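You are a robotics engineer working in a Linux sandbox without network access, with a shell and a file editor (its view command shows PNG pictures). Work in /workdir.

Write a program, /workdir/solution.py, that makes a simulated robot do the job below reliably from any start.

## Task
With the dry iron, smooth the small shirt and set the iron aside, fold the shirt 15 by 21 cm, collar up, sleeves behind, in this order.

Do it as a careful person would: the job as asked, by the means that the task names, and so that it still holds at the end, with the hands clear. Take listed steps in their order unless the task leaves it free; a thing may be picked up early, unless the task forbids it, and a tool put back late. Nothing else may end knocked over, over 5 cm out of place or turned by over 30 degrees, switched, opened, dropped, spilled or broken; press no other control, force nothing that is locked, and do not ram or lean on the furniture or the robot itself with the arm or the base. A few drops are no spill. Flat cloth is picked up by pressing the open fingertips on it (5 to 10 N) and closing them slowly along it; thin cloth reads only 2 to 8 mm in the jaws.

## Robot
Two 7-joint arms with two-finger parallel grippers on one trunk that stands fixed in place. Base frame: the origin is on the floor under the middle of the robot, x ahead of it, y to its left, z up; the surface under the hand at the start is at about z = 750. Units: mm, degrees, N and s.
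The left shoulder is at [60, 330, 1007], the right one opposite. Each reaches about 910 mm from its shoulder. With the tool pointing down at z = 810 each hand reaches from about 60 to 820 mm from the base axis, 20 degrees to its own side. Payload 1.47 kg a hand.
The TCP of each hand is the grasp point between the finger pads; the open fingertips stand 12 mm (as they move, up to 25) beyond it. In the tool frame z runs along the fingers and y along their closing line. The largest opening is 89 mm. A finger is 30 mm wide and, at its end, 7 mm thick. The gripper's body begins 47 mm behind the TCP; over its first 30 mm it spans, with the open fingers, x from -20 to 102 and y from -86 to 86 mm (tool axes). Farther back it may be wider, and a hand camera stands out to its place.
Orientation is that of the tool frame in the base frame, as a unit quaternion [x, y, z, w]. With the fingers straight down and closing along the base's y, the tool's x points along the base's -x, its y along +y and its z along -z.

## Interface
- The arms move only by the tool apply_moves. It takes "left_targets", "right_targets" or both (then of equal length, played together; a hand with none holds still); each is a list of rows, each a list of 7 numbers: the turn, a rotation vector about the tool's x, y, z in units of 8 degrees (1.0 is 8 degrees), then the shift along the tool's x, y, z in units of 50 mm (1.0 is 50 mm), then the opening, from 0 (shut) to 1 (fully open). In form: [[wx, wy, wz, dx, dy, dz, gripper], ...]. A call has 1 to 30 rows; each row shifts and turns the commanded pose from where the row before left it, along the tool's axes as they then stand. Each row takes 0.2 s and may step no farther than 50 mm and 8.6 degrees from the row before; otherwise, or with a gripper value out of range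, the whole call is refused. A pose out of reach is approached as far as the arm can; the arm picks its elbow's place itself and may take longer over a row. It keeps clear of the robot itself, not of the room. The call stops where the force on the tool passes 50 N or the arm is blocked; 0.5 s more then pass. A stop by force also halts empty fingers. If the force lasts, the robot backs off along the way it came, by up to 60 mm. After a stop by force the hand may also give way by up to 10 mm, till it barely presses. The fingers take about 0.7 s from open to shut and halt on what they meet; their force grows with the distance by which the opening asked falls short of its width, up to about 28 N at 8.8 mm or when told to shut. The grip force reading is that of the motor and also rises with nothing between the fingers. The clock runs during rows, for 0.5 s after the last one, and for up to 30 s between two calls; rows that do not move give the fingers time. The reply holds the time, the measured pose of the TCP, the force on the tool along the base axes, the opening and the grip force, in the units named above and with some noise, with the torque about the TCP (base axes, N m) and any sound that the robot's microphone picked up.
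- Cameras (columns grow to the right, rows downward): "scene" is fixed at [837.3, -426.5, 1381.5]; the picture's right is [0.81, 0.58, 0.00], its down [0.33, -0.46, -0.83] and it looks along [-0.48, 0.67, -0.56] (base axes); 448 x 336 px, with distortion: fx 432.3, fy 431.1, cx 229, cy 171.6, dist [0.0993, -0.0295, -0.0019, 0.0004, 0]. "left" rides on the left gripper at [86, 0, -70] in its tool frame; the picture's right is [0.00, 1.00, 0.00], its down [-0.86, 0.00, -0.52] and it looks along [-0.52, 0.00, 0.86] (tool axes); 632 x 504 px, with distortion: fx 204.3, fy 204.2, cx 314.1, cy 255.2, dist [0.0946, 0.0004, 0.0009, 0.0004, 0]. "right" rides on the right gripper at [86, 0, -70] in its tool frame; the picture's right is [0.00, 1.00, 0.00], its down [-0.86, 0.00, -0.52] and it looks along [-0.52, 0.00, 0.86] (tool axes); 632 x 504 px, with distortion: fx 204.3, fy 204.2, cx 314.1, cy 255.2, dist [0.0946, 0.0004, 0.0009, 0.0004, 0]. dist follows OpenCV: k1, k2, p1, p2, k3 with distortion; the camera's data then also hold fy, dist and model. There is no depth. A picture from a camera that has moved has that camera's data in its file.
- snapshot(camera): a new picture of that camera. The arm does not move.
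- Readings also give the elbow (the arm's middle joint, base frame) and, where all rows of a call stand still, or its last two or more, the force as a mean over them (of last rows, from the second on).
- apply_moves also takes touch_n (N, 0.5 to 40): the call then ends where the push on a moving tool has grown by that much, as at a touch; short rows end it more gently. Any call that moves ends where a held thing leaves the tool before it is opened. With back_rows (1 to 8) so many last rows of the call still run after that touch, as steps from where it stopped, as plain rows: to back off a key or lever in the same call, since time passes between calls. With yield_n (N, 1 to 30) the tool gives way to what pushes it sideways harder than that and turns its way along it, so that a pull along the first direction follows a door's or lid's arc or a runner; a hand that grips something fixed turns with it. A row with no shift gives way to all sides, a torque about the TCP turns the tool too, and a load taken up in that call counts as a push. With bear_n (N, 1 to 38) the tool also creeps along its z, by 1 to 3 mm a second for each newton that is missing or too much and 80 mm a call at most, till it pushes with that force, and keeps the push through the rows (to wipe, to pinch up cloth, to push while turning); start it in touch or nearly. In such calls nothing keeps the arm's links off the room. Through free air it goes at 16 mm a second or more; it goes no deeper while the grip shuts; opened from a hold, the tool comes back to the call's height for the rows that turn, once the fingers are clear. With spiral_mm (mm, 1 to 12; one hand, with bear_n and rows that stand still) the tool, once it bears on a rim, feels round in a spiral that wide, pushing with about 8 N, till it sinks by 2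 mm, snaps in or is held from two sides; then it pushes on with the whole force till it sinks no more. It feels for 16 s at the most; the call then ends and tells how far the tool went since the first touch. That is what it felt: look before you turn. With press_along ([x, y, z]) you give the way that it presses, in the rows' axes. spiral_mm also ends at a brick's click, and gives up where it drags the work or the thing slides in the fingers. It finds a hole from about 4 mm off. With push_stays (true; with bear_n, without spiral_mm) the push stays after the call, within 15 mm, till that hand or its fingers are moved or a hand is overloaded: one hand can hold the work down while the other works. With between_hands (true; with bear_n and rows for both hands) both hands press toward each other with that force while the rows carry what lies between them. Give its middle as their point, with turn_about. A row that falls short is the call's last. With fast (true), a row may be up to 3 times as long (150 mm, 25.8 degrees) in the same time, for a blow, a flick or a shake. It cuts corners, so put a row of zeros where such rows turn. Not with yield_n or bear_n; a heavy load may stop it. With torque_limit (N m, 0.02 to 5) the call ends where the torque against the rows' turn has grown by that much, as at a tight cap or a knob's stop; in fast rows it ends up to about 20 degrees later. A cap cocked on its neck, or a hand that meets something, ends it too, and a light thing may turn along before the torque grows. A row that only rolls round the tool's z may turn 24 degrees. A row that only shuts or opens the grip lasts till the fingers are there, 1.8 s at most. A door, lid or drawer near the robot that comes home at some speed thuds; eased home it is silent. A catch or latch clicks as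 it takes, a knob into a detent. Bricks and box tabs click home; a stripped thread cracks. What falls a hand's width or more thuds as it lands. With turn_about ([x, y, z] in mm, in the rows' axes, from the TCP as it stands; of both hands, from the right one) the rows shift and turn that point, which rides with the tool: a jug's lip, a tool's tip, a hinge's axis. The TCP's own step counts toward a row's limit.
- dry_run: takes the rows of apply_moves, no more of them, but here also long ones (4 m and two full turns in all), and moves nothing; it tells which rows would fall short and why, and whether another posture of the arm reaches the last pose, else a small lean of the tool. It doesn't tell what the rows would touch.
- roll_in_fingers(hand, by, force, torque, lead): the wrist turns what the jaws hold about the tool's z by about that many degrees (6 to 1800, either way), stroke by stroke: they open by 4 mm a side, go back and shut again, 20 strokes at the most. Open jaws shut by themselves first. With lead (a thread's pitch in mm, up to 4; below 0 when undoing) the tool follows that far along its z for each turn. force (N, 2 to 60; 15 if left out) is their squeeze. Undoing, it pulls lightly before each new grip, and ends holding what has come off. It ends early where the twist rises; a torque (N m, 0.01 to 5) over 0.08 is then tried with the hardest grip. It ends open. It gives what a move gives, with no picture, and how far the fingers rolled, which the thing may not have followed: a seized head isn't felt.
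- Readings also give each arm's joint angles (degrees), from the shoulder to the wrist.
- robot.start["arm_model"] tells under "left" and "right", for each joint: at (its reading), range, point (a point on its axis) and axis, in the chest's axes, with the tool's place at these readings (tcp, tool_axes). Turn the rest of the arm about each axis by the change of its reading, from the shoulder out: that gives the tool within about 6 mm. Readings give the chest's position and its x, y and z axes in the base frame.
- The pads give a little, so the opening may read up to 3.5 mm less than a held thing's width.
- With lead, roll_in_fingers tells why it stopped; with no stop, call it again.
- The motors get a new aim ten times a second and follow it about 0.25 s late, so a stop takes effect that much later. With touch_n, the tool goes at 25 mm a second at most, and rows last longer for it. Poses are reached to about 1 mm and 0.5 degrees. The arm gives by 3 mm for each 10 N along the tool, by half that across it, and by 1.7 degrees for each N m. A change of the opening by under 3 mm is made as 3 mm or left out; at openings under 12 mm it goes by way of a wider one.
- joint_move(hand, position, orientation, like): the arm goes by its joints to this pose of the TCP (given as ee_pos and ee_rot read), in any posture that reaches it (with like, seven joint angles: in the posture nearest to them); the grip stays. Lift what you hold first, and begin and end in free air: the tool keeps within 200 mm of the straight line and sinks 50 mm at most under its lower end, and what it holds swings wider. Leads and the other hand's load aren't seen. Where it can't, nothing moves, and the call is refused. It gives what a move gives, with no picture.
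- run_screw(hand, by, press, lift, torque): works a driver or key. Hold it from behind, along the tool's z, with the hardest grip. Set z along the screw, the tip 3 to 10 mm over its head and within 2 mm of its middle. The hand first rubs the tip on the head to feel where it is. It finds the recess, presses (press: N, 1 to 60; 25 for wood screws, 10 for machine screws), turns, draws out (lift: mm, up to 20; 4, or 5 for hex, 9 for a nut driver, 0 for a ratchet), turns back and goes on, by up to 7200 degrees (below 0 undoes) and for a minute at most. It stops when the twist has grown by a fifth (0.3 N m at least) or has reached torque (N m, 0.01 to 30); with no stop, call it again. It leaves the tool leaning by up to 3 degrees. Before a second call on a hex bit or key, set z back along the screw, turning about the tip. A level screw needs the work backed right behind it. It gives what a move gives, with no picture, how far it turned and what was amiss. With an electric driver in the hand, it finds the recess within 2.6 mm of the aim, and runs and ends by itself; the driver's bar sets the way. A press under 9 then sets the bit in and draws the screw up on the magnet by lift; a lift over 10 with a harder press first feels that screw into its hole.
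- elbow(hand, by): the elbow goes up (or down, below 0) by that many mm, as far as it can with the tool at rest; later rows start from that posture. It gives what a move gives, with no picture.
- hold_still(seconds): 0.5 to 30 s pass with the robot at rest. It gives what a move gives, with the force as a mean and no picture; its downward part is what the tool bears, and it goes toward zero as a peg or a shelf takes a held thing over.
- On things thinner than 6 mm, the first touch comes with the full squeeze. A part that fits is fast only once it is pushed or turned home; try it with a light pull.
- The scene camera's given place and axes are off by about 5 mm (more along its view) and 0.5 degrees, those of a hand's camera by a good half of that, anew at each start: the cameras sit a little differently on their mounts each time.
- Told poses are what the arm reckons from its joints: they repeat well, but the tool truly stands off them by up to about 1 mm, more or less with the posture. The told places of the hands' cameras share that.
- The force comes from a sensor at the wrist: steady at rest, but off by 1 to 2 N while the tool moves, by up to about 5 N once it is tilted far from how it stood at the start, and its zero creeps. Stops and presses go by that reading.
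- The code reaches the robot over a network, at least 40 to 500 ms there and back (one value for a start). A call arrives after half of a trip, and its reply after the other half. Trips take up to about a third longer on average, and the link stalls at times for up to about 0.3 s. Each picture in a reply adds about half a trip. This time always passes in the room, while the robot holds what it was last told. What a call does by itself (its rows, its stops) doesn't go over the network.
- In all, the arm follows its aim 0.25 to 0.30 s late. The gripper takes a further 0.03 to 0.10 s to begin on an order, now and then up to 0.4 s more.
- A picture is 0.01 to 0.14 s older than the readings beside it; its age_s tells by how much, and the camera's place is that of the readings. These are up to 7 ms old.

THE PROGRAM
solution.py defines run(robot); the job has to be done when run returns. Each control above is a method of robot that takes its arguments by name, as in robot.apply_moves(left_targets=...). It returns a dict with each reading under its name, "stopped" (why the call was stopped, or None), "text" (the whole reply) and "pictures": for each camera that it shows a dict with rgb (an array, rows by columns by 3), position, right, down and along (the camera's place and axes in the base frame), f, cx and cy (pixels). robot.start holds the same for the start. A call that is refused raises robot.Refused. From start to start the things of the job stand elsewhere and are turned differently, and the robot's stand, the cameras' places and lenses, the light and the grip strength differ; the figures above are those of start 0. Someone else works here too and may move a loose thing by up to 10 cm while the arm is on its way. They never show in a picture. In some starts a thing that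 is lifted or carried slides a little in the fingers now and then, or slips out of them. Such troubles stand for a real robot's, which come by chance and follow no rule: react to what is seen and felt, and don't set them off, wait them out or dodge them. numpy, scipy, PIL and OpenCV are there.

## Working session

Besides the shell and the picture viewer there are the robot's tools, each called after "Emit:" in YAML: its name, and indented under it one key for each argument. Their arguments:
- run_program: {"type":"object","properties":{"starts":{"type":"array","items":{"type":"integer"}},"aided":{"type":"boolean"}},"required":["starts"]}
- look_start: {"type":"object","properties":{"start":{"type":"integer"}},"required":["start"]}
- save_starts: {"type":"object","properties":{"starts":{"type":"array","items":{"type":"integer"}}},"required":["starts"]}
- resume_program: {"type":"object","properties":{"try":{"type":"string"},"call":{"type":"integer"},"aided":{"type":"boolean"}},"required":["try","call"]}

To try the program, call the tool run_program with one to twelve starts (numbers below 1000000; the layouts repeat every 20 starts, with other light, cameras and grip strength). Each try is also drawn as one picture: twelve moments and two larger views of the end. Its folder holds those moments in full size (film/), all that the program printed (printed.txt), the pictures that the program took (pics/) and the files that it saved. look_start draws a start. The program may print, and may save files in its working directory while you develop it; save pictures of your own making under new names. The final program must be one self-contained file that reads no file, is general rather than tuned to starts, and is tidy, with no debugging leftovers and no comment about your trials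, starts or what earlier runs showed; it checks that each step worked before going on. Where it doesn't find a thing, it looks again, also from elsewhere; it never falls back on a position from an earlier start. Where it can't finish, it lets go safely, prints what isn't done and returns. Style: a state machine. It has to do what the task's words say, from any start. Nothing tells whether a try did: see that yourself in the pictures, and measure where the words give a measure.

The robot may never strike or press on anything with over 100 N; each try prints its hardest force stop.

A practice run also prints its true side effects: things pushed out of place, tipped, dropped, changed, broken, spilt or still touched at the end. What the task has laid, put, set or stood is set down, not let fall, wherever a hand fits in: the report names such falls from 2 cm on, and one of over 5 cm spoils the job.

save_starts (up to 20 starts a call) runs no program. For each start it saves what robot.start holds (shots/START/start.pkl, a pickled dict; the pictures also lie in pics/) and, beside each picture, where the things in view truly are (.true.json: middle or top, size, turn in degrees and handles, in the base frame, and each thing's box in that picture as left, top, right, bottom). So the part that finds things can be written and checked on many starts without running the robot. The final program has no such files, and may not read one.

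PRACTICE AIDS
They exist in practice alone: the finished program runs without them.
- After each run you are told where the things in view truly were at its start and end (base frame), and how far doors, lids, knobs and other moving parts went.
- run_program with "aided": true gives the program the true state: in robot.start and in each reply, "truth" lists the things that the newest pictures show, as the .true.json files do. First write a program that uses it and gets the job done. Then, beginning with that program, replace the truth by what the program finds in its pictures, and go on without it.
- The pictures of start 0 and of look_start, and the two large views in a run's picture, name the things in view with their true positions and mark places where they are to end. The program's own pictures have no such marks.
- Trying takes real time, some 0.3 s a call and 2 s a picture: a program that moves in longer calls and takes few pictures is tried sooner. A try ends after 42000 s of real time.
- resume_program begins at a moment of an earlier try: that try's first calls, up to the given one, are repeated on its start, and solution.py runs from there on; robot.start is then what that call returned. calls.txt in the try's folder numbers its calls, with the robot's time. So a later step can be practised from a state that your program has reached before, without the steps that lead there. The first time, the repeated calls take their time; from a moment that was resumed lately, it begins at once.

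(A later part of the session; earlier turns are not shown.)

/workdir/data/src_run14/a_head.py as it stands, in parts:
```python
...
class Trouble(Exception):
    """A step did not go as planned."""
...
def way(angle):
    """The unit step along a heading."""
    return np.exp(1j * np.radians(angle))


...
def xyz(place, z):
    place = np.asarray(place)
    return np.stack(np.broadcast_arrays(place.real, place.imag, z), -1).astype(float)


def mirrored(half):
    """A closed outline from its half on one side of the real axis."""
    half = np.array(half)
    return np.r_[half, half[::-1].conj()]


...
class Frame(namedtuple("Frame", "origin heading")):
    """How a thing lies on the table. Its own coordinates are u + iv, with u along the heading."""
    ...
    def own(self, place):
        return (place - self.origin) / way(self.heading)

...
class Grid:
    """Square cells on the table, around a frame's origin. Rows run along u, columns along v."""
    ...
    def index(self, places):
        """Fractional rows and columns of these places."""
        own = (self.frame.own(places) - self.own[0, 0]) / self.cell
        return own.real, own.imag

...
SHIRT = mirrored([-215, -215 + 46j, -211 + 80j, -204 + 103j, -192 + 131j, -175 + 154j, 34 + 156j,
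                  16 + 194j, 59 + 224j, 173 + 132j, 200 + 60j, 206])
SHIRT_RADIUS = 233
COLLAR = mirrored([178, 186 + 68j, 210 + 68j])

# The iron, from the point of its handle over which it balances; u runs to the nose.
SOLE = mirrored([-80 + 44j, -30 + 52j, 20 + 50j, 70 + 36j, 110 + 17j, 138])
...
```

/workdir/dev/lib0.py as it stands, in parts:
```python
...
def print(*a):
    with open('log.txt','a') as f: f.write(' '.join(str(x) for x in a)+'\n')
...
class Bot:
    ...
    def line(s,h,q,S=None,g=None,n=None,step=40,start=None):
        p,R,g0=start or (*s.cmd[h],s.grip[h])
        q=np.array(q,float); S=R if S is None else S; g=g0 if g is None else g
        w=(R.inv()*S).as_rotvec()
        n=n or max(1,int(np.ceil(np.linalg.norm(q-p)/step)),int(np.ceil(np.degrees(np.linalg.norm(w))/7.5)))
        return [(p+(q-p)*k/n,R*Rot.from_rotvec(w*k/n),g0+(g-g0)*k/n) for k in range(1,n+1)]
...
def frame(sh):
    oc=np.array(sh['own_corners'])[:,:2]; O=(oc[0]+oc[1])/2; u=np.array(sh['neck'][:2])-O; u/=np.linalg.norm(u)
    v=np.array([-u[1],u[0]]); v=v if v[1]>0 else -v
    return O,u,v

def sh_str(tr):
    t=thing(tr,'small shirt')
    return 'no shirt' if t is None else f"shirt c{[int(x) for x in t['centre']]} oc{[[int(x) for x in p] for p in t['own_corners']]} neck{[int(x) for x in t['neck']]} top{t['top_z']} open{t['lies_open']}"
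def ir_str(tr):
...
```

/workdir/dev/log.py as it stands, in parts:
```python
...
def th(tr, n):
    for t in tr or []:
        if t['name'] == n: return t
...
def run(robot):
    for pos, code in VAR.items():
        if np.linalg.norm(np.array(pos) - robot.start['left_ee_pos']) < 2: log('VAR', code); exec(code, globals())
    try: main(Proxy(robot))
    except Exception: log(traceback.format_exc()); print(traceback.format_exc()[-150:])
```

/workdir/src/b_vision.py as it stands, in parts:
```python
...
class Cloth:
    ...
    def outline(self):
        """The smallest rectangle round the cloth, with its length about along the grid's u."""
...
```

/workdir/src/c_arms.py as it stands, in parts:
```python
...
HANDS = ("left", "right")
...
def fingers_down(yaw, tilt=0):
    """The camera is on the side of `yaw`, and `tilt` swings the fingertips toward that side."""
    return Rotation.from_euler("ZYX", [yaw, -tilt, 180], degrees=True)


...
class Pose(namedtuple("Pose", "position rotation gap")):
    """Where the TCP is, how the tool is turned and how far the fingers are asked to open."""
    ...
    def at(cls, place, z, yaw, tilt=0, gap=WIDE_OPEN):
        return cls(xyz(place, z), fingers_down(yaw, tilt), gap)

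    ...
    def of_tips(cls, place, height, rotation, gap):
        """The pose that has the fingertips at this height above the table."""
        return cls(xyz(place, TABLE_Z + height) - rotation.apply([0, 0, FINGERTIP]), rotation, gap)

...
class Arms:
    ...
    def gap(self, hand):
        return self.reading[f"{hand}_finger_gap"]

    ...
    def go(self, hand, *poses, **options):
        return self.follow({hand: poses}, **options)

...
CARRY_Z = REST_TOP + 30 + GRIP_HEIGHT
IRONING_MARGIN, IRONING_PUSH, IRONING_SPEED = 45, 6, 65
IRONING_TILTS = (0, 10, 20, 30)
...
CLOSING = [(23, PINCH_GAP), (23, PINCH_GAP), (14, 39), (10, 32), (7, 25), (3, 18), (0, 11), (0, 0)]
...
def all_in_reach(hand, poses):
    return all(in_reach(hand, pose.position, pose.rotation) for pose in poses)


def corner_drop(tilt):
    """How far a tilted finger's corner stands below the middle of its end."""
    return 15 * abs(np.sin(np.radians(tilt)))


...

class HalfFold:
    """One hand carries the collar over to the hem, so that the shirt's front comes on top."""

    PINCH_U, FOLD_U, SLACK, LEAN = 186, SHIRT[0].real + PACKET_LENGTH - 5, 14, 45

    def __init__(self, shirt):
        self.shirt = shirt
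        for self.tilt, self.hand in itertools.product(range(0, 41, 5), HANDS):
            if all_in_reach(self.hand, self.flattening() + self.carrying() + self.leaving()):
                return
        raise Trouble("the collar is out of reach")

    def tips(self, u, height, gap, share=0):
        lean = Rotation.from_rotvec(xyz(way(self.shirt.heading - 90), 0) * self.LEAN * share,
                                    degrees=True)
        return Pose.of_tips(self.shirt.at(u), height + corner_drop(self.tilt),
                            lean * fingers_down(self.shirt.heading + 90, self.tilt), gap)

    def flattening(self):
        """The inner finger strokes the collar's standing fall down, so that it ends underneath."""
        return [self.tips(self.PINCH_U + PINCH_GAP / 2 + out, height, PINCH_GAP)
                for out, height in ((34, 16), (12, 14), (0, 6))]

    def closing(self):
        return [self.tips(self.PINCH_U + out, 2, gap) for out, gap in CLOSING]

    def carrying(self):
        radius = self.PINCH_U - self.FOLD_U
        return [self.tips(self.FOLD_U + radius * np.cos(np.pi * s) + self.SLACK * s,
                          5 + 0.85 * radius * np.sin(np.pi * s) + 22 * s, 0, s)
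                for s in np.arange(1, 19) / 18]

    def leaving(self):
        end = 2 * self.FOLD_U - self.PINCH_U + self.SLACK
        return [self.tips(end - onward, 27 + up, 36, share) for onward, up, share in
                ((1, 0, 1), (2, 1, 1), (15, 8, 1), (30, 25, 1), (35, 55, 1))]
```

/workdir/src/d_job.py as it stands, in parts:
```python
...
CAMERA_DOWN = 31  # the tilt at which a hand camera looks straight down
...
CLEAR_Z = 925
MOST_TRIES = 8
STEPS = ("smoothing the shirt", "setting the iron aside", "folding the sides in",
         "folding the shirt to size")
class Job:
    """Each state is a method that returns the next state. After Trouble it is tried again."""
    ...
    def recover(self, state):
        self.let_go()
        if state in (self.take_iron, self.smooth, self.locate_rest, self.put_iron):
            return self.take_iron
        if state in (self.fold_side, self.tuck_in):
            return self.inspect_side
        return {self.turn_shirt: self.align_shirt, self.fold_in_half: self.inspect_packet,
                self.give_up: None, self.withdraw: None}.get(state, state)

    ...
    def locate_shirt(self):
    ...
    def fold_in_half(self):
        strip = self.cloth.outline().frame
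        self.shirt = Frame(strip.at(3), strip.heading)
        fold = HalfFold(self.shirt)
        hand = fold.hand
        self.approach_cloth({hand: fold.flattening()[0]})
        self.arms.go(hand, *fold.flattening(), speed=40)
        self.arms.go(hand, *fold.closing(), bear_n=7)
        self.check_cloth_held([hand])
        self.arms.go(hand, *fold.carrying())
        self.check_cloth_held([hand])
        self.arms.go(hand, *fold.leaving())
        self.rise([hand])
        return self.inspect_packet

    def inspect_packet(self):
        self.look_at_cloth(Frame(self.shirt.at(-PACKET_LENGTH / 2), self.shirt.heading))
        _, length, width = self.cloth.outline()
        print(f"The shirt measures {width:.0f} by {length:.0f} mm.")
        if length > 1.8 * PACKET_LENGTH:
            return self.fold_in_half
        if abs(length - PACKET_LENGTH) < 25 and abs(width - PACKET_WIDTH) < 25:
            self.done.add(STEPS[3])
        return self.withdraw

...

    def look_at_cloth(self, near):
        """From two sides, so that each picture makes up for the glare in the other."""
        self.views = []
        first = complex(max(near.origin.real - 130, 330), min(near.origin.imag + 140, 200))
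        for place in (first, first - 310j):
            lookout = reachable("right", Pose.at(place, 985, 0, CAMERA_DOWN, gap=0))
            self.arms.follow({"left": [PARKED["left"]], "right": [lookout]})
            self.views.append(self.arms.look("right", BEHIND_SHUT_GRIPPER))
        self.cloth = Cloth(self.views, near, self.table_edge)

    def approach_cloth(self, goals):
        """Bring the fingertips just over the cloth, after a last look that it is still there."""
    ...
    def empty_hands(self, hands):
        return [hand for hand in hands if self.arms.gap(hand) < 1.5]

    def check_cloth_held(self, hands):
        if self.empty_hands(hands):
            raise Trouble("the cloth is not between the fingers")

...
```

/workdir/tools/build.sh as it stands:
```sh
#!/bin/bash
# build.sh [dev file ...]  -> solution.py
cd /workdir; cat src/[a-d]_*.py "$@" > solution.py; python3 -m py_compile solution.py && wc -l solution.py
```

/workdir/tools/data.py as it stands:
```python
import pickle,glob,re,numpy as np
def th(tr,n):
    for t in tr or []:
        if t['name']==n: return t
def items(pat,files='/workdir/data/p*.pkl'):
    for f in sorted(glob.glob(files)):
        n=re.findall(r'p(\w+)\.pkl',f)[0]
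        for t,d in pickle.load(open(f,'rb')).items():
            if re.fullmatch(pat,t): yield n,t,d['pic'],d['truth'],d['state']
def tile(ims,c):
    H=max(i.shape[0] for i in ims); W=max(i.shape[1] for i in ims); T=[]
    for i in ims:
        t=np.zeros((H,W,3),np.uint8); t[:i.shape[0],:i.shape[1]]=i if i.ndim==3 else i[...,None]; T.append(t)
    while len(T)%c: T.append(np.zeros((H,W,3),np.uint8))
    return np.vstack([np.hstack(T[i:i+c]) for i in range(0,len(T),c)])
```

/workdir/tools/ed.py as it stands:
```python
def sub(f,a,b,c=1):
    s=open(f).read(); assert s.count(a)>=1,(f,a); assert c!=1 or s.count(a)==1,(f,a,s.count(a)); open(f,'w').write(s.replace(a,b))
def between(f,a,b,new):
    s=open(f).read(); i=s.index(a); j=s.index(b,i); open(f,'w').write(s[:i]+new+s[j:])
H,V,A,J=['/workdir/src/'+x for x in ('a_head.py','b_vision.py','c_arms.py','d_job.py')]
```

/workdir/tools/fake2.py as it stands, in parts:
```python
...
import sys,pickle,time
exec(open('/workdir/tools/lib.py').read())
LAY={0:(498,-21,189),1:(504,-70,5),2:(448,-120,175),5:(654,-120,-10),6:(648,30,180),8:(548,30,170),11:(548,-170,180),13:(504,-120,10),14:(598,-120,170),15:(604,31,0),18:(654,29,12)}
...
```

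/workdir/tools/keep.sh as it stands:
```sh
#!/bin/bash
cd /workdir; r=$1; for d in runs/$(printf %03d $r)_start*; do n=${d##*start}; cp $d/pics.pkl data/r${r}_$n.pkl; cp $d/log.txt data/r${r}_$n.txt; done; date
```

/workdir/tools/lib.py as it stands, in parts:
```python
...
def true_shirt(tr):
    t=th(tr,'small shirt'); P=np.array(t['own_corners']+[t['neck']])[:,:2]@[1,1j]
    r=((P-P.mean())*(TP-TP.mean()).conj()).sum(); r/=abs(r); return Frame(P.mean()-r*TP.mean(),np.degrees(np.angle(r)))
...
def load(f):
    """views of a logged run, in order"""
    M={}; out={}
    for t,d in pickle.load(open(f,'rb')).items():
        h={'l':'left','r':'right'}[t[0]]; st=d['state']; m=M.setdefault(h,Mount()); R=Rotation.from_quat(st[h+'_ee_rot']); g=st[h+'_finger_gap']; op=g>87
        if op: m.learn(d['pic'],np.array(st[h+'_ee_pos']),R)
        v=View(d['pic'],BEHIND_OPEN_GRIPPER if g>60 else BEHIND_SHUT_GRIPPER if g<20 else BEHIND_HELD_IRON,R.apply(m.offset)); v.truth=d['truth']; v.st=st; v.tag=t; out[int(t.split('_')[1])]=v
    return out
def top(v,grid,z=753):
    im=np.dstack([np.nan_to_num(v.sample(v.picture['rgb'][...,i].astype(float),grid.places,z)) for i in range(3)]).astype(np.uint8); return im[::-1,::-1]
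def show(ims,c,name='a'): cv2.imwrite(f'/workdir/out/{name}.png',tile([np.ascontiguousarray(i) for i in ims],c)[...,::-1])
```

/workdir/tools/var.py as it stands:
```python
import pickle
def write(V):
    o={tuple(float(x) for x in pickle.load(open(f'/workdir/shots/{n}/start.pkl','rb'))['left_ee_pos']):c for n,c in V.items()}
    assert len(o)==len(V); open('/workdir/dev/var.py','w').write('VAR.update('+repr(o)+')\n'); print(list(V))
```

View /workdir/out/a.png

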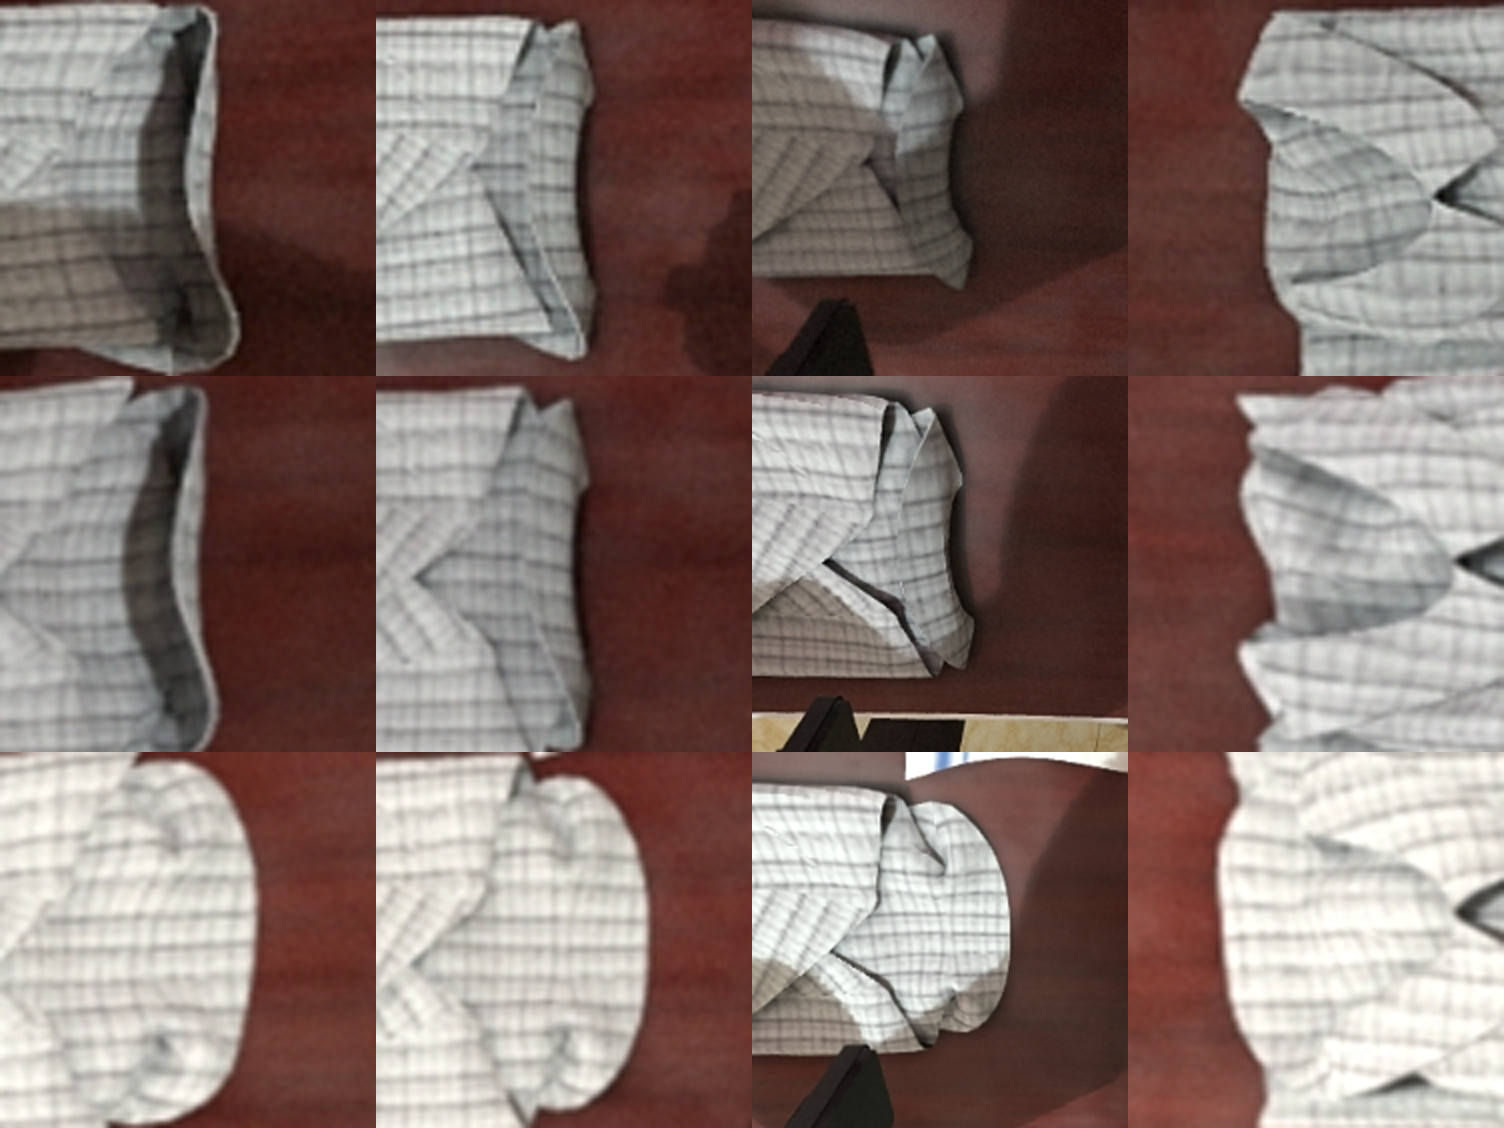

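```bash
cd /workdir; python3 - <<'E'
exec(open('tools/ed.py').read())
s=open(A).read(); i=s.index('class HalfFold')
open(A,'w').write(s[:i]+'''class HalfFold:
    """One hand carries the collar over to the hem, so that the shirt's front comes on top."""

    DEPTH, SHORT, LEAN = 35, 2, 45

    def __init__(self, strip):
        hem = SHIRT[0].real
        self.shirt = Frame(strip.frame.at(-hem - strip.length / 2), strip.frame.heading)
        self.pinch = hem + strip.length - self.DEPTH
        self.landing = hem + self.SHORT + COLLAR_LAID_FLAT - self.pinch
        for self.tilt, self.hand in itertools.product(range(0, 41, 5), HANDS):
            if all_in_reach(self.hand, self.closing() + self.carrying() + self.leaving()):
                return
        raise Trouble("the collar is out of reach")

    def tips(self, u, height, gap, share=0):
        lean = Rotation.from_rotvec(xyz(way(self.shirt.heading - 90), 0) * self.LEAN * share,
                                    degrees=True)
        return Pose.of_tips(self.shirt.at(u), height + corner_drop(self.tilt),
                            lean * fingers_down(self.shirt.heading + 90, self.tilt), gap)

    def closing(self):
        return [self.tips(self.pinch + out, 2, gap) for out, gap in CLOSING]

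    def carrying(self):
        middle, radius = (self.pinch + self.landing) / 2, (self.pinch - self.landing) / 2
        return [self.tips(middle + radius * np.cos(np.pi * s),
                          5 + 0.88 * radius * np.sin(np.pi * s) + 22 * s, 0, s)
                for s in np.arange(1, 19) / 18]

    def leaving(self):
        return [self.tips(self.landing - onward, 27 + up, 36, 1)
                for onward, up in ((1, 0), (2, 1), (15, 8), (30, 25), (35, 55))]
''')
sub(H,'''COLLAR = mirrored([178, 186 + 68j, 210 + 68j])
''','''COLLAR = mirrored([178, 186 + 68j, 210 + 68j])
COLLAR_LAID_FLAT = 228  # the u up to which the collar's standing back reaches once it lies down
''')
between(J,'        strip = self.cloth.outline().frame','        self.check_cloth_held([hand])','''        fold = HalfFold(self.cloth.outline())
        hand, self.shirt = fold.hand, fold.shirt
        self.approach_cloth({hand: fold.closing()[0]})
        self.arms.go(hand, *fold.closing(), **PRESS)
''')
sub(J,'MOST_TRIES = 8','PRESS = dict(bear_n=7)\nMOST_TRIES = 8')
sub(J,'self.arms.gap(hand) < 1.5','self.arms.gap(hand) < 0.8')
sub(J,'def look_at_cloth(self, near):','def look_at_cloth(self, near, tilt=CAMERA_DOWN):')
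sub(J,'Pose.at(place, 985, 0, CAMERA_DOWN, gap=0)','Pose.at(place, 985, 0, tilt, gap=0)')
sub(J,'self.shirt.heading))\n        _, length','self.shirt.heading), tilt=15)\n        _, length')
sub(A,'IRONING_SPEED = 45, 6, 65','IRONING_SPEED = 47, 6, 65')
exec(open('tools/var.py').read())
G3=lambda d:f'HalfFold.DEPTH={d}'
G1=lambda h:f'PRESS={{}};HalfFold.DEPTH=8;HalfFold.closing=lambda s:[s.tips(s.pinch-4,{h},g) for g in (54,40,27,14,0,0)]'
G2=lambda h:f'PRESS={{}};HalfFold.DEPTH=33;HalfFold.closing=lambda s:[s.tips(s.pinch+o,{h},g) for o,g in CLOSING]'
write({0:G3(35),5:G3(35),11:G3(35),18:G3(35),1:G3(29),6:G3(41),2:G1(8),13:G1(8),14:G1(5),8:G1(11),19:G2(6),4:G2(6)})
E
cat > dev/fold.py <<'E'
def main(robot):
    j = Job(robot); j.done.update(STEPS[:2]); j.locate_shirt(); j.iron_home = Frame(j.shirt.origin + 92 + 372j, 0)
    j.tries['fold_in_half'] = MOST_TRIES - 1; j.tries['tuck_in'] = MOST_TRIES - 1
    def start(): return j.align_shirt
    j.locate_shirt = start; j.run()
E
python3 tools/fake2.py 0 5 | cut -c1-150; tools/build.sh dev/log.py dev/var.py dev/fold.py
```

```text
[0, 5, 11, 18, 1, 6, 2, 13, 14, 8, 19, 4]
0 (498, -21, 189)  goal (52+20j) edge -249 tilt [(0, 12), (20, 2)] rows 247 cover 0.932 >1s 0.860 max 17s
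 line 70 drag 142 tilt [0, 0] line 73 drag 0 tilt [0, 0]
1190 solution.py
Traceback (most recent call last):
  File "/workdir/tools/fake2.py", line 61, in <module>
    W=Fake(n); t=time.time(); print(n,LAY[n],end=''); J(W).run(); print('   calls',W.n,'t',round(W.t),'cpu',round(time.time()-t),'near',W.near,'far',round(W.far))
                                                      ~~~~~~~~^^
  File "<string>", line 772, in run
  File "/workdir/tools/fake2.py", line 54, in fold_in_half
    r=super().fold_in_half(); f=HalfFold(s.shirt); print(' half',f.hand,f.tilt,err(W.shirt,s.shirt)); W.cut=lambda o:(abs(o.imag)<75)&(o.real<-5); return r
                                ~~~~~~~~^^^^^^^^^
  File "<string>", line 710, in __init__
AttributeError: 'Frame' object has no attribute 'frame'
```

Emit:
run_program:
  starts: [0,1,2,4,5,6,8,11,13,14,18,19]
  aided: true

```text
start 0: the program ran to its end; ended at 140 s after 66 calls; force stops 0; side effects: none; picture: runs/017_start0/film.png
truly, at the start (base frame, mm): dry iron middle [618.0, 350.0, 816.0], turned 0.0 degrees; small shirt middle [498.0, -21.0, 752.0], its own corners (two of the hem, then the upper outer ends) [[651.0, 159.0, 751.0], [699.0, -144.0, 751.0], [352.0, -177.0, 753.0], [311.0, 83.0, 753.0]], the middle of its top edge [299.0, -52.0, 756.0], 100% lying open; socket switch middle [568.0, 472.0, 797.0], turned to 11.0 degrees (shut -11.0, open 11.0); heat dial of the iron middle [666.0, 352.0, 876.0], turned to 270.0 degrees (shut 0.0, open 270.0); iron plug middle [635.0, 472.0, 800.0], turned 0.0 degrees; iron rest middle [618.0, 350.0, 755.0], turned -88.0 degrees; plastic hanger middle [750.0, 658.0, 1147.0], turned -90.0 degrees; handkerchief middle [626.0, -376.0, 751.0],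 its own corners [[501.0, -245.0, 751.0], [492.0, -483.0, 752.0], [734.0, -496.0, 752.0], [744.0, -259.0, 751.0]], 100% lying open
truly, at the end (base frame, mm): dry iron middle [618.0, 350.0, 816.0], turned 0.0 degrees; small shirt middle [416.0, 91.0, 762.0], its own corners (two of the hem, then the upper outer ends) [[417.0, 175.0, 763.0], [437.0, 173.0, 765.0], [431.0, 121.0, 765.0], [396.0, 149.0, 759.0]], the middle of its top edge [409.0, 185.0, 768.0], 24% lying open; ironing basin middle [369.0, -535.0, 780.0], turned -91.0 degrees; socket switch middle [568.0, 472.0, 797.0], turned to 11.0 degrees (shut -11.0, open 11.0); water spray bottle middle [565.0, -715.0, 862.0], turned 180.0 degrees; yellow duster middle [564.0, -600.0, 753.0], its own corners [[495.0, -526.0, 753.0], [492.0, -664.0, 754.0], [629.0, -672.0, 753.0], [632.0, -534.0, 755.0]], 100% lying open; iron plug middle [635.0, 472.0, 800.0], turned 0.0 degrees; handkerchief middle [626.0, -376.0, 751.0], its own corners [[501.0, -245.0, 751.0], [492.0, -483.0, 752.0], [734.0, -496.0, 752.0], [744.0, -259.0, 751.0]], 100% lying open; heat dial of the iron middle [666.0, 352.0, 876.0], turned to 270.0 degrees (shut 0.0, open 270.0); iron rest middle [618.0, 350.0, 755.0], turned -88.0 degrees
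truly, parts that move: socket switch turns from -11 (shut) to 11 (open) degrees: 11 at the start, 11 to 11 on the way, 11 at the end; heat dial of the iron turns from 0 (shut) to 270 (open) degrees: 270 at the start, 270 to 270 on the way, 270 at the end
The shirt measures 146 by 226 mm.

start 1: the program ran to its end; ended at 149 s after 66 calls; force stops 0; side effects: none; picture: runs/017_start1/film.png
truly, at the start (base frame, mm): dry iron middle [618.0, 300.0, 816.0], turned 0.0 degrees; small shirt middle [504.0, -70.0, 752.0], its own corners (two of the hem, then the upper outer ends) [[347.0, -247.0, 751.0], [305.0, 57.0, 752.0], [652.0, 84.0, 753.0], [688.0, -176.0, 754.0]], the middle of its top edge [702.0, -42.0, 756.0], 100% lying open; heat dial of the iron middle [666.0, 302.0, 876.0], turned to 270.0 degrees (shut 0.0, open 270.0); socket switch middle [568.0, 422.0, 797.0], turned to 11.0 degrees (shut -11.0, open 11.0); iron rest middle [618.0, 300.0, 755.0], turned -88.0 degrees; iron plug middle [635.0, 422.0, 800.0], turned 0.0 degrees
truly, at the end (base frame, mm): dry iron middle [618.0, 300.0, 816.0], turned 0.0 degrees; small shirt middle [412.0, 35.0, 762.0], its own corners (two of the hem, then the upper outer ends) [[413.0, 129.0, 765.0], [435.0, 128.0, 761.0], [415.0, 84.0, 771.0], [406.0, 85.0, 770.0]], the middle of its top edge [401.0, 129.0, 771.0], 25% lying open; ironing basin middle [364.0, -577.0, 780.0], turned -94.0 degrees; socket switch middle [568.0, 422.0, 797.0], turned to 11.0 degrees (shut -11.0, open 11.0); yellow duster middle [564.0, -650.0, 753.0], its own corners [[495.0, -576.0, 753.0], [492.0, -714.0, 754.0], [629.0, -722.0, 753.0], [632.0, -584.0, 755.0]], 100% lying open; water spray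 bottle middle [565.0, -765.0, 862.0], turned 180.0 degrees; handkerchief middle [626.0, -426.0, 751.0], its own corners [[501.0, -295.0, 751.0], [492.0, -533.0, 752.0], [734.0, -546.0, 752.0], [744.0, -309.0, 751.0]], 100% lying open; iron plug middle [635.0, 422.0, 800.0], turned 0.0 degrees; heat dial of the iron middle [666.0, 302.0, 876.0], turned to 270.0 degrees (shut 0.0, open 270.0)
truly, parts that move: heat dial of the iron turns from 0 (shut) to 270 (open) degrees: 270 at the start, 270 to 270 on the way, 270 at the end; socket switch turns from -11 (shut) to 11 (open) degrees: 11 at the start, 11 to 11 on the way, 11 at the end
The shirt measures 144 by 240 mm.
Not done: folding the shirt to size.

start 2: the program ran to its end; ended at 144 s after 66 calls; force stops 0; side effects: none; picture: runs/017_start2/film.png
truly, at the start (base frame, mm): dry iron middle [568.0, 250.0, 816.0], turned 0.0 degrees; small shirt middle [448.0, -120.0, 752.0], its own corners (two of the hem, then the upper outer ends) [[632.0, 27.0, 751.0], [621.0, -280.0, 752.0], [275.0, -245.0, 753.0], [284.0, 17.0, 753.0]], the middle of its top edge [247.0, -113.0, 756.0], 100% lying open; heat dial of the iron middle [616.0, 252.0, 876.0], turned to 270.0 degrees (shut 0.0, open 270.0); socket switch middle [518.0, 372.0, 797.0], turned to 11.0 degrees (shut -11.0, open 11.0); iron plug middle [585.0, 372.0, 800.0], turned 0.0 degrees; iron rest middle [568.0, 250.0, 755.0], turned -88.0 degrees
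truly, at the end (base frame, mm): dry iron middle [568.0, 250.0, 816.0], turned 0.0 degrees; small shirt middle [369.0, -8.0, 762.0], its own corners (two of the hem, then the upper outer ends) [[376.0, 70.0, 762.0], [388.0, 75.0, 766.0], [378.0, 49.0, 770.0], [364.0, 54.0, 763.0]], the middle of its top edge [366.0, 100.0, 761.0], 26% lying open; ironing basin middle [313.0, -640.0, 780.0], turned -95.0 degrees; socket switch middle [518.0, 372.0, 797.0], turned to 11.0 degrees (shut -11.0, open 11.0); handkerchief middle [576.0, -476.0, 751.0], its own corners [[451.0, -345.0, 751.0], [442.0, -583.0, 752.0], [684.0, -596.0, 752.0], [694.0, -359.0, 751.0]], 100% lying open; yellow duster middle [514.0, -700.0, 753.0], its own corners [[445.0, -626.0, 753.0], [442.0, -764.0, 754.0], [579.0, -772.0, 753.0], [582.0, -634.0, 755.0]], 100% lying open; water spray bottle middle [515.0, -815.0, 862.0], turned 180.0 degrees; heat dial of the iron middle [616.0, 252.0, 876.0], turned to 270.0 degrees (shut 0.0, open 270.0); plastic hanger middle [700.0, 558.0, 1147.0], turned -90.0 degrees; iron rest middle [568.0, 250.0, 755.0], turned -88.0 degrees
truly, parts that move: heat dial of the iron turns from 0 (shut) to 270 (open) degrees: 270 at the start, 270 to 270 on the way, 270 at the end; socket switch turns from -11 (shut) to 11 (open) degrees: 11 at the start, 11 to 11 on the way, 11 at the end
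The shirt measures 144 by 254 mm.
Not done: folding the shirt to size.

start 4: the program ran to its end; ended at 145 s after 66 calls; force stops 0; side effects: none; picture: runs/017_start4/film.png
truly, at the start (base frame, mm): dry iron middle [668.0, 301.0, 816.0], turned 0.0 degrees; small shirt middle [548.0, -71.0, 752.0], its own corners (two of the hem, then the upper outer ends) [[694.0, 115.0, 751.0], [754.0, -186.0, 751.0], [409.0, -232.0, 753.0], [357.0, 25.0, 754.0]], the middle of its top edge [351.0, -110.0, 756.0], 100% lying open; socket switch middle [618.0, 422.0, 797.0], turned to 11.0 degrees (shut -11.0, open 11.0); heat dial of the iron middle [716.0, 302.0, 876.0], turned to 270.0 degrees (shut 0.0, open 270.0); iron plug middle [685.0, 422.0, 800.0], turned 0.0 degrees; iron rest middle [668.0, 300.0, 755.0], turned -88.0 degrees
truly, at the end (base frame, mm): dry iron middle [668.0, 301.0, 816.0], turned 0.0 degrees; small shirt middle [466.0, 24.0, 763.0], its own corners (two of the hem, then the upper outer ends) [[468.0, 124.0, 760.0], [483.0, 125.0, 764.0], [482.0, 52.0, 767.0], [465.0, 67.0, 770.0]], the middle of its top edge [471.0, 110.0, 769.0], 26% lying open; ironing basin middle [409.0, -580.0, 780.0], turned -93.0 degrees; yellow duster middle [614.0, -650.0, 753.0], its own corners [[546.0, -576.0, 753.0], [542.0, -713.0, 754.0], [679.0, -722.0, 753.0], [683.0, -584.0, 755.0]], 100% lying open; water spray bottle middle [615.0, -765.0, 862.0], turned 180.0 degrees; water spray bottle trigger middle [646.0, -765.0, 930.0], turned to -0.0 degrees (shut 0.0, open 20.0); handkerchief middle [676.0, -426.0, 751.0], its own corners [[551.0, -295.0, 751.0], [542.0, -533.0, 752.0], [785.0, -546.0, 752.0], [794.0, -308.0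, 751.0]], 100% lying open
truly, parts that move: socket switch turns from -11 (shut) to 11 (open) degrees: 11 at the start, 11 to 11 on the way, 11 at the end; heat dial of the iron turns from 0 (shut) to 270 (open) degrees: 270 at the start, 270 to 270 on the way, 270 at the end; water spray bottle trigger turns from 0 (shut) to 20 (open) degrees: -0 at the start, -0 to -0 on the way, -0 at the end
The shirt measures 150 by 244 mm.
Not done: folding the shirt to size.

start 5: the program ran to its end; ended at 141 s after 65 calls; force stops 0; side effects: none; picture: runs/017_start5/film.png
truly, at the start (base frame, mm): dry iron middle [768.0, 250.0, 816.0], turned 0.0 degrees; small shirt middle [654.0, -120.0, 752.0], its own corners (two of the hem, then the upper outer ends) [[509.0, -306.0, 751.0], [447.0, -5.0, 751.0], [792.0, 43.0, 754.0], [845.0, -215.0, 754.0]], the middle of its top edge [850.0, -79.0, 756.0], 100% lying open
truly, at the end (base frame, mm): dry iron middle [768.0, 250.0, 816.0], turned 0.0 degrees; small shirt middle [504.0, -27.0, 761.0], its own corners (two of the hem, then the upper outer ends) [[488.0, 81.0, 763.0], [504.0, 79.0, 762.0], [514.0, 9.0, 765.0], [495.0, 7.0, 764.0]], the middle of its top edge [495.0, 53.0, 766.0], 29% lying open; ironing basin middle [512.0, -628.0, 780.0], turned -88.0 degrees
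truly, parts that move: heat dial of the iron turns from 0 (shut) to 270 (open) degrees: 270 at the start, 270 to 270 on the way, 270 at the end; socket switch turns from -11 (shut) to 11 (open) degrees: 11 at the start, 11 to 11 on the way, 11 at the end
The shirt measures 152 by 248 mm.
Not done: folding the shirt to size.

start 6: the program ran to its end; ended at 146 s after 66 calls; force stops 0; side effects: none; picture: runs/017_start6/film.png
truly, at the start (base frame, mm): dry iron middle [768.0, 400.0, 816.0], turned 0.0 degrees; small shirt middle [648.0, 30.0, 752.0], its own corners (two of the hem, then the upper outer ends) [[851.0, 150.0, 751.0], [797.0, -152.0, 751.0], [459.0, -70.0, 753.0], [505.0, 189.0, 754.0]], the middle of its top edge [450.0, 66.0, 756.0], 100% lying open
truly, at the end (base frame, mm): dry iron middle [768.0, 400.0, 816.0], turned 0.0 degrees; small shirt middle [499.0, 140.0, 763.0], its own corners (two of the hem, then the upper outer ends) [[496.0, 232.0, 761.0], [520.0, 229.0, 759.0], [507.0, 176.0, 765.0], [478.0, 185.0, 758.0]], the middle of its top edge [489.0, 230.0, 766.0], 26% lying open; ironing basin middle [517.0, -458.0, 780.0], turned -87.0 degrees
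truly, parts that move: heat dial of the iron turns from 0 (shut) to 270 (open) degrees: 270 at the start, 270 to 270 on the way, 270 at the end; socket switch turns from -11 (shut) to 11 (open) degrees: 11 at the start, 11 to 11 on the way, 11 at the end
The shirt measures 147 by 230 mm.

start 8: the program ran to its end; ended at 150 s after 66 calls; force stops 0; side effects: none; picture: runs/017_start8/film.png
truly, at the start (base frame, mm): dry iron middle [668.0, 400.0, 816.0], turned 0.0 degrees; small shirt middle [548.0, 30.0, 752.0], its own corners (two of the hem, then the upper outer ends) [[733.0, 176.0, 751.0], [721.0, -131.0, 751.0], [374.0, -95.0, 753.0], [385.0, 168.0, 754.0]], the middle of its top edge [347.0, 38.0, 756.0], 100% lying open; socket switch middle [618.0, 522.0, 797.0], turned to 11.0 degrees (shut -11.0, open 11.0); heat dial of the iron middle [716.0, 402.0, 876.0], turned to 270.0 degrees (shut 0.0, open 270.0); iron plug middle [685.0, 522.0, 800.0], turned 0.0 degrees; iron rest middle [668.0, 400.0, 755.0], turned -88.0 degrees
truly, at the end (base frame, mm): dry iron middle [668.0, 400.0, 816.0], turned 0.0 degrees; small shirt middle [479.0, 136.0, 763.0], its own corners (two of the hem, then the upper outer ends) [[481.0, 222.0, 757.0], [485.0, 218.0, 766.0], [508.0, 185.0, 757.0], [480.0, 193.0, 769.0]], the middle of its top edge [476.0, 239.0, 764.0], 26% lying open; ironing basin middle [415.0, -486.0, 780.0], turned -95.0 degrees; water spray bottle middle [615.0, -665.0, 862.0], turned 180.0 degrees; yellow duster middle [614.0, -550.0, 753.0], its own corners [[545.0, -476.0, 753.0], [542.0, -614.0, 754.0], [679.0, -622.0, 753.0], [683.0, -484.0, 755.0]], 100% lying open; socket switch middle [618.0,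 522.0, 797.0], turned to 11.0 degrees (shut -11.0, open 11.0)
truly, parts that move: socket switch turns from -11 (shut) to 11 (open) degrees: 11 at the start, 11 to 11 on the way, 11 at the end; heat dial of the iron turns from 0 (shut) to 270 (open) degrees: 270 at the start, 270 to 270 on the way, 270 at the end
The shirt measures 154 by 234 mm.

start 11: the program ran to its end; ended at 148 s after 65 calls; force stops 0; side effects: none; picture: runs/017_start11/film.png
truly, at the start (base frame, mm): dry iron middle [668.0, 200.0, 816.0], turned 0.0 degrees; small shirt middle [548.0, -170.0, 752.0], its own corners (two of the hem, then the upper outer ends) [[727.0, -17.0, 751.0], [727.0, -324.0, 751.0], [379.0, -301.0, 753.0], [380.0, -38.0, 753.0]], the middle of its top edge [347.0, -170.0, 756.0], 100% lying open; socket switch middle [618.0, 322.0, 797.0], turned to 11.0 degrees (shut -11.0, open 11.0); heat dial of the iron middle [716.0, 202.0, 876.0], turned to 270.0 degrees (shut 0.0, open 270.0); iron plug middle [685.0, 322.0, 800.0], turned 0.0 degrees; iron rest middle [668.0, 200.0, 755.0], turned -88.0 degrees; handkerchief middle [676.0, -526.0, 751.0], its own corners [[551.0, -395.0, 751.0], [542.0, -633.0, 752.0], [784.0, -646.0, 752.0], [794.0, -409.0, 751.0]], 100% lying open
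truly, at the end (base frame, mm): dry iron middle [668.0, 200.0, 816.0], turned 0.0 degrees; small shirt middle [468.0, -68.0, 762.0], its own corners (two of the hem, then the upper outer ends) [[469.0, 26.0, 762.0], [489.0, 20.0, 764.0], [485.0, -48.0, 763.0], [454.0, -15.0, 760.0]], the middle of its top edge [458.0, 22.0, 767.0], 26% lying open; ironing basin middle [404.0, -695.0, 780.0], turned -91.0 degrees; handkerchief middle [676.0, -526.0, 751.0], its own corners [[551.0, -395.0, 751.0], [542.0, -633.0, 752.0], [784.0, -646.0, 752.0], [794.0, -409.0, 751.0]], 100% lying open
truly, parts that move: socket switch turns from -11 (shut) to 11 (open) degrees: 11 at the start, 11 to 11 on the way, 11 at the end; heat dial of the iron turns from 0 (shut) to 270 (open) degrees: 270 at the start, 270 to 270 on the way, 270 at the end
The shirt measures 148 by 235 mm.
Not done: folding the shirt to size.

start 13: the program ran to its end; ended at 123 s after 66 calls; force stops 0; side effects: none; picture: runs/017_start13/film.png
truly, at the start (base frame, mm): dry iron middle [618.0, 250.0, 816.0], turned 0.0 degrees; small shirt middle [504.0, -120.0, 752.0], its own corners (two of the hem, then the upper outer ends) [[333.0, -284.0, 751.0], [315.0, 23.0, 751.0], [663.0, 21.0, 753.0], [679.0, -241.0, 754.0]], the middle of its top edge [704.0, -108.0, 756.0], 100% lying open; socket switch middle [568.0, 372.0, 797.0], turned to 11.0 degrees (shut -11.0, open 11.0); heat dial of the iron middle [666.0, 252.0, 876.0], turned to 270.0 degrees (shut 0.0, open 270.0); iron plug middle [635.0, 372.0, 800.0], turned 0.0 degrees; iron rest middle [618.0, 250.0, 755.0], turned -88.0 degrees
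truly, at the end (base frame, mm): dry iron middle [618.0, 250.0, 816.0], turned 0.0 degrees; small shirt middle [407.0, -10.0, 762.0], its own corners (two of the hem, then the upper outer ends) [[405.0, 72.0, 763.0], [427.0, 75.0, 758.0], [426.0, 51.0, 762.0], [393.0, 51.0, 759.0]], the middle of its top edge [405.0, 94.0, 761.0], 25% lying open; ironing basin middle [365.0, -636.0, 780.0], turned -92.0 degrees; socket switch middle [568.0, 372.0, 797.0], turned to 11.0 degrees (shut -11.0, open 11.0); handkerchief middle [626.0, -476.0, 751.0], its own corners [[501.0, -345.0, 751.0], [492.0, -583.0, 752.0], [734.0, -596.0, 752.0], [744.0, -359.0, 751.0]], 100% lying open; yellow duster middle [564.0, -700.0, 753.0], its own corners [[495.0, -626.0, 753.0], [492.0, -764.0, 754.0], [629.0, -772.0, 753.0], [632.0, -634.0, 755.0]], 100% lying open; iron plug middle [635.0, 372.0, 800.0], turned 0.0 degrees; water spray bottle middle [565.0, -815.0, 862.0], turned 180.0 degrees
truly, parts that move: socket switch turns from -11 (shut) to 11 (open) degrees: 11 at the start, 11 to 11 on the way, 11 at the end; heat dial of the iron turns from 0 (shut) to 270 (open) degrees: 270 at the start, 270 to 270 on the way, 270 at the end
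The shirt measures 144 by 246 mm.
Not done: folding the shirt to size.

start 14: the program ran to its end; ended at 142 s after 66 calls; force stops 0; side effects: none; picture: runs/017_start14/film.png
truly, at the start (base frame, mm): dry iron middle [718.0, 250.0, 816.0], turned 0.0 degrees; small shirt middle [598.0, -120.0, 752.0], its own corners (two of the hem, then the upper outer ends) [[799.0, 5.0, 751.0], [751.0, -299.0, 751.0], [411.0, -224.0, 753.0], [452.0, 36.0, 753.0]], the middle of its top edge [399.0, -89.0, 756.0], 100% lying open
truly, at the end (base frame, mm): dry iron middle [718.0, 250.0, 816.0], turned 0.0 degrees; small shirt middle [474.0, -13.0, 762.0], its own corners (two of the hem, then the upper outer ends) [[480.0, 64.0, 757.0], [483.0, 68.0, 768.0], [484.0, 43.0, 761.0], [450.0, 50.0, 758.0]], the middle of its top edge [471.0, 92.0, 762.0], 26% lying open; ironing basin middle [467.0, -611.0, 780.0], turned -92.0 degrees
truly, parts that move: heat dial of the iron turns from 0 (shut) to 270 (open) degrees: 270 at the start, 270 to 270 on the way, 270 at the end; socket switch turns from -11 (shut) to 11 (open) degrees: 11 at the start, 11 to 11 on the way, 11 at the end
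The shirt measures 140 by 232 mm.

start 18: the program ran to its end; ended at 136 s after 66 calls; force stops 0; side effects: none; picture: runs/017_start18/film.png
truly, at the start (base frame, mm): dry iron middle [768.0, 400.0, 816.0], turned 0.0 degrees; small shirt middle [654.0, 29.0, 752.0], its own corners (two of the hem, then the upper outer ends) [[449.0, -89.0, 751.0], [505.0, 213.0, 751.0], [843.0, 128.0, 753.0], [795.0, -130.0, 753.0]], the middle of its top edge [851.0, -7.0, 756.0], 100% lying open; heat dial of the iron middle [816.0, 402.0, 876.0], turned to 270.0 degrees (shut 0.0, open 270.0); socket switch middle [718.0, 522.0, 797.0], turned to 11.0 degrees (shut -11.0, open 11.0); iron rest middle [768.0, 400.0, 755.0], turned -88.0 degrees
truly, at the end (base frame, mm): dry iron middle [768.0, 400.0, 816.0], turned 0.0 degrees; small shirt middle [500.0, 132.0, 762.0], its own corners (two of the hem, then the upper outer ends) [[496.0, 221.0, 765.0], [531.0, 218.0, 759.0], [517.0, 149.0, 769.0], [472.0, 182.0, 758.0]], the middle of its top edge [488.0, 222.0, 770.0], 26% lying open; ironing basin middle [506.0, -473.0, 780.0], turned -88.0 degrees
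truly, parts that move: heat dial of the iron turns from 0 (shut) to 270 (open) degrees: 270 at the start, 270 to 270 on the way, 270 at the end; socket switch turns from -11 (shut) to 11 (open) degrees: 11 at the start, 11 to 11 on the way, 11 at the end
The shirt measures 150 by 241 mm.
Not done: folding the shirt to size.

start 19: the program ran to its end; ended at 129 s after 66 calls; force stops 0; side effects: none; picture: runs/017_start19/film.png
truly, at the start (base frame, mm): dry iron middle [618.0, 350.0, 816.0], turned 0.0 degrees; small shirt middle [504.0, -20.0, 752.0], its own corners (two of the hem, then the upper outer ends) [[337.0, -187.0, 751.0], [313.0, 119.0, 751.0], [661.0, 124.0, 753.0], [681.0, -138.0, 754.0]], the middle of its top edge [704.0, -4.0, 756.0], 100% lying open; handkerchief middle [626.0, -376.0, 751.0], its own corners [[501.0, -245.0, 751.0], [492.0, -483.0, 752.0], [734.0, -496.0, 752.0], [744.0, -259.0, 751.0]], 100% lying open
truly, at the end (base frame, mm): dry iron middle [618.0, 350.0, 816.0], turned 0.0 degrees; small shirt middle [421.0, 79.0, 762.0], its own corners (two of the hem, then the upper outer ends) [[424.0, 177.0, 757.0], [436.0, 180.0, 760.0], [447.0, 119.0, 768.0], [426.0, 120.0, 766.0]], the middle of its top edge [415.0, 168.0, 766.0], 27% lying open; ironing basin middle [365.0, -509.0, 780.0], turned -86.0 degrees; water spray bottle middle [565.0, -715.0, 862.0], turned 180.0 degrees; yellow duster middle [564.0, -600.0, 753.0], its own corners [[495.0, -526.0, 753.0], [492.0, -664.0, 754.0], [629.0, -672.0, 753.0], [632.0, -534.0, 755.0]], 100% lying open; iron plug middle [635.0, 472.0, 800.0], turned 0.0 degrees; handkerchief middle [626.0, -376.0, 751.0], its own corners [[501.0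, -245.0, 751.0], [492.0, -483.0, 752.0], [734.0, -496.0, 752.0], [744.0, -259.0, 751.0]], 100% lying open; heat dial of the iron middle [666.0, 352.0, 876.0], turned to 270.0 degrees (shut 0.0, open 270.0); iron rest middle [618.0, 350.0, 755.0], turned -88.0 degrees
truly, parts that move: socket switch turns from -11 (shut) to 11 (open) degrees: 11 at the start, 11 to 11 on the way, 11 at the end; heat dial of the iron turns from 0 (shut) to 270 (open) degrees: 270 at the start, 270 to 270 on the way, 270 at the end
The shirt measures 150 by 246 mm.
Not done: folding the shirt to size.
```

```bash
cd /workdir; tools/keep.sh 17; sed -i 's/f=HalfFold(s.shirt)/f=HalfFold(s.cloth.outline())/' tools/fake2.py; cat > tools/pk.py <<'E'
exec(open('/workdir/tools/lib.py').read())
import re
ims=[]
for f in sys.argv[1:]:
    V=load(f); ks=[k for k,v in V.items() if 'inspect_packet' in v.tag]
    if not ks: print(f,'no packet'); continue
    v=V[ks[-2]]; S=Frame(*v.st['shirt']); t=th(v.truth,'small shirt'); n=f.split('_')[-1][:-4]
    C=np.array(t['corners'])[:,:2]@[1,1j]; c=S.own(C); L=open(f[:-3]+'txt').read(); seg=L[L.rindex('== fold_in_half'):]
    g=re.findall(r'\] g(\d\.\d)',seg)[:2]; nk=S.own(complex(*t['neck'][:2])); hm=S.own(np.array(t['own_corners'])[:2,:2]@[1,1j])
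    print(n,'gaps',g,'fold %.0f,%.0f end %.0f,%.0f'%tuple(np.sort(c.real)[::-1]),'w %.0f'%np.ptp(c.imag),'neck %.0f,%.0f'%(nk.real,nk.imag),'hemcorners',np.round(hm.real),'top',t['top_z'],'open',t['lies_open'])
    G=Grid(Frame(S.at(-105),S.heading),150,100,0.8); im=np.ascontiguousarray(top(v,G,762))
    for u in (0,-215):
        r,_=G.index(S.at(u)); r=int(im.shape[0]-1-r); cv2.line(im,(0,r),(14,r),(0,255,0)); cv2.line(im,(236,r),(250,r),(0,255,0))
    cv2.putText(im,n,(5,15),0,.5,(255,255,0)); ims.append(im)
show(ims,6)
E
python3 tools/pk.py data/r17_{0,5,11,18,1,6,2,13,14,8,19,4}.pkl
```

```text
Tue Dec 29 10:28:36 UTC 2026
0 gaps ['0.0', '3.2'] fold 8,3 end -202,-204 w 138 neck -176,-3 hemcorners [-166. -163.] top 789.0 open 0.24
5 gaps ['0.0', '8.4'] fold 18,16 end -212,-214 w 153 neck -154,-7 hemcorners [-182. -179.] top 787.0 open 0.29
11 gaps ['0.0', '3.1'] fold 8,2 end -208,-211 w 140 neck -171,-7 hemcorners [-175. -168.] top 791.0 open 0.26
18 gaps ['0.0', '7.5'] fold 9,4 end -210,-211 w 141 neck -172,-5 hemcorners [-171. -165.] top 792.0 open 0.26
1 gaps ['0.0', '7.6'] fold 11,6 end -207,-208 w 143 neck -174,-10 hemcorners [-174. -173.] top 785.0 open 0.25
6 gaps ['0.0', '3.1'] fold 12,3 end -204,-204 w 147 neck -169,-7 hemcorners [-171. -167.] top 789.0 open 0.26
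2 gaps ['0.0', '8.4'] fold 7,7 end -197,-199 w 142 neck -189,-4 hemcorners [-159. -164.] top 783.0 open 0.26
13 gaps ['0.0', '2.0'] fold 12,3 end -200,-202 w 142 neck -186,1 hemcorners [-164. -167.] top 787.0 open 0.25
14 gaps ['0.0', '2.0'] fold 12,12 end -199,-200 w 137 neck -185,0 hemcorners [-157. -161.] top 783.0 open 0.26
8 gaps ['0.0', '2.0'] fold 9,6 end -203,-204 w 139 neck -184,-6 hemcorners [-168. -164.] top 785.0 open 0.26
19 gaps ['0.0', '7.3'] fold 15,8 end -207,-209 w 150 neck -163,-5 hemcorners [-172. -176.] top 791.0 open 0.27
4 gaps ['0.0', '7.7'] fold 15,13 end -211,-212 w 139 neck -161,5 hemcorners [-175. -176.] top 788.0 open 0.26
```

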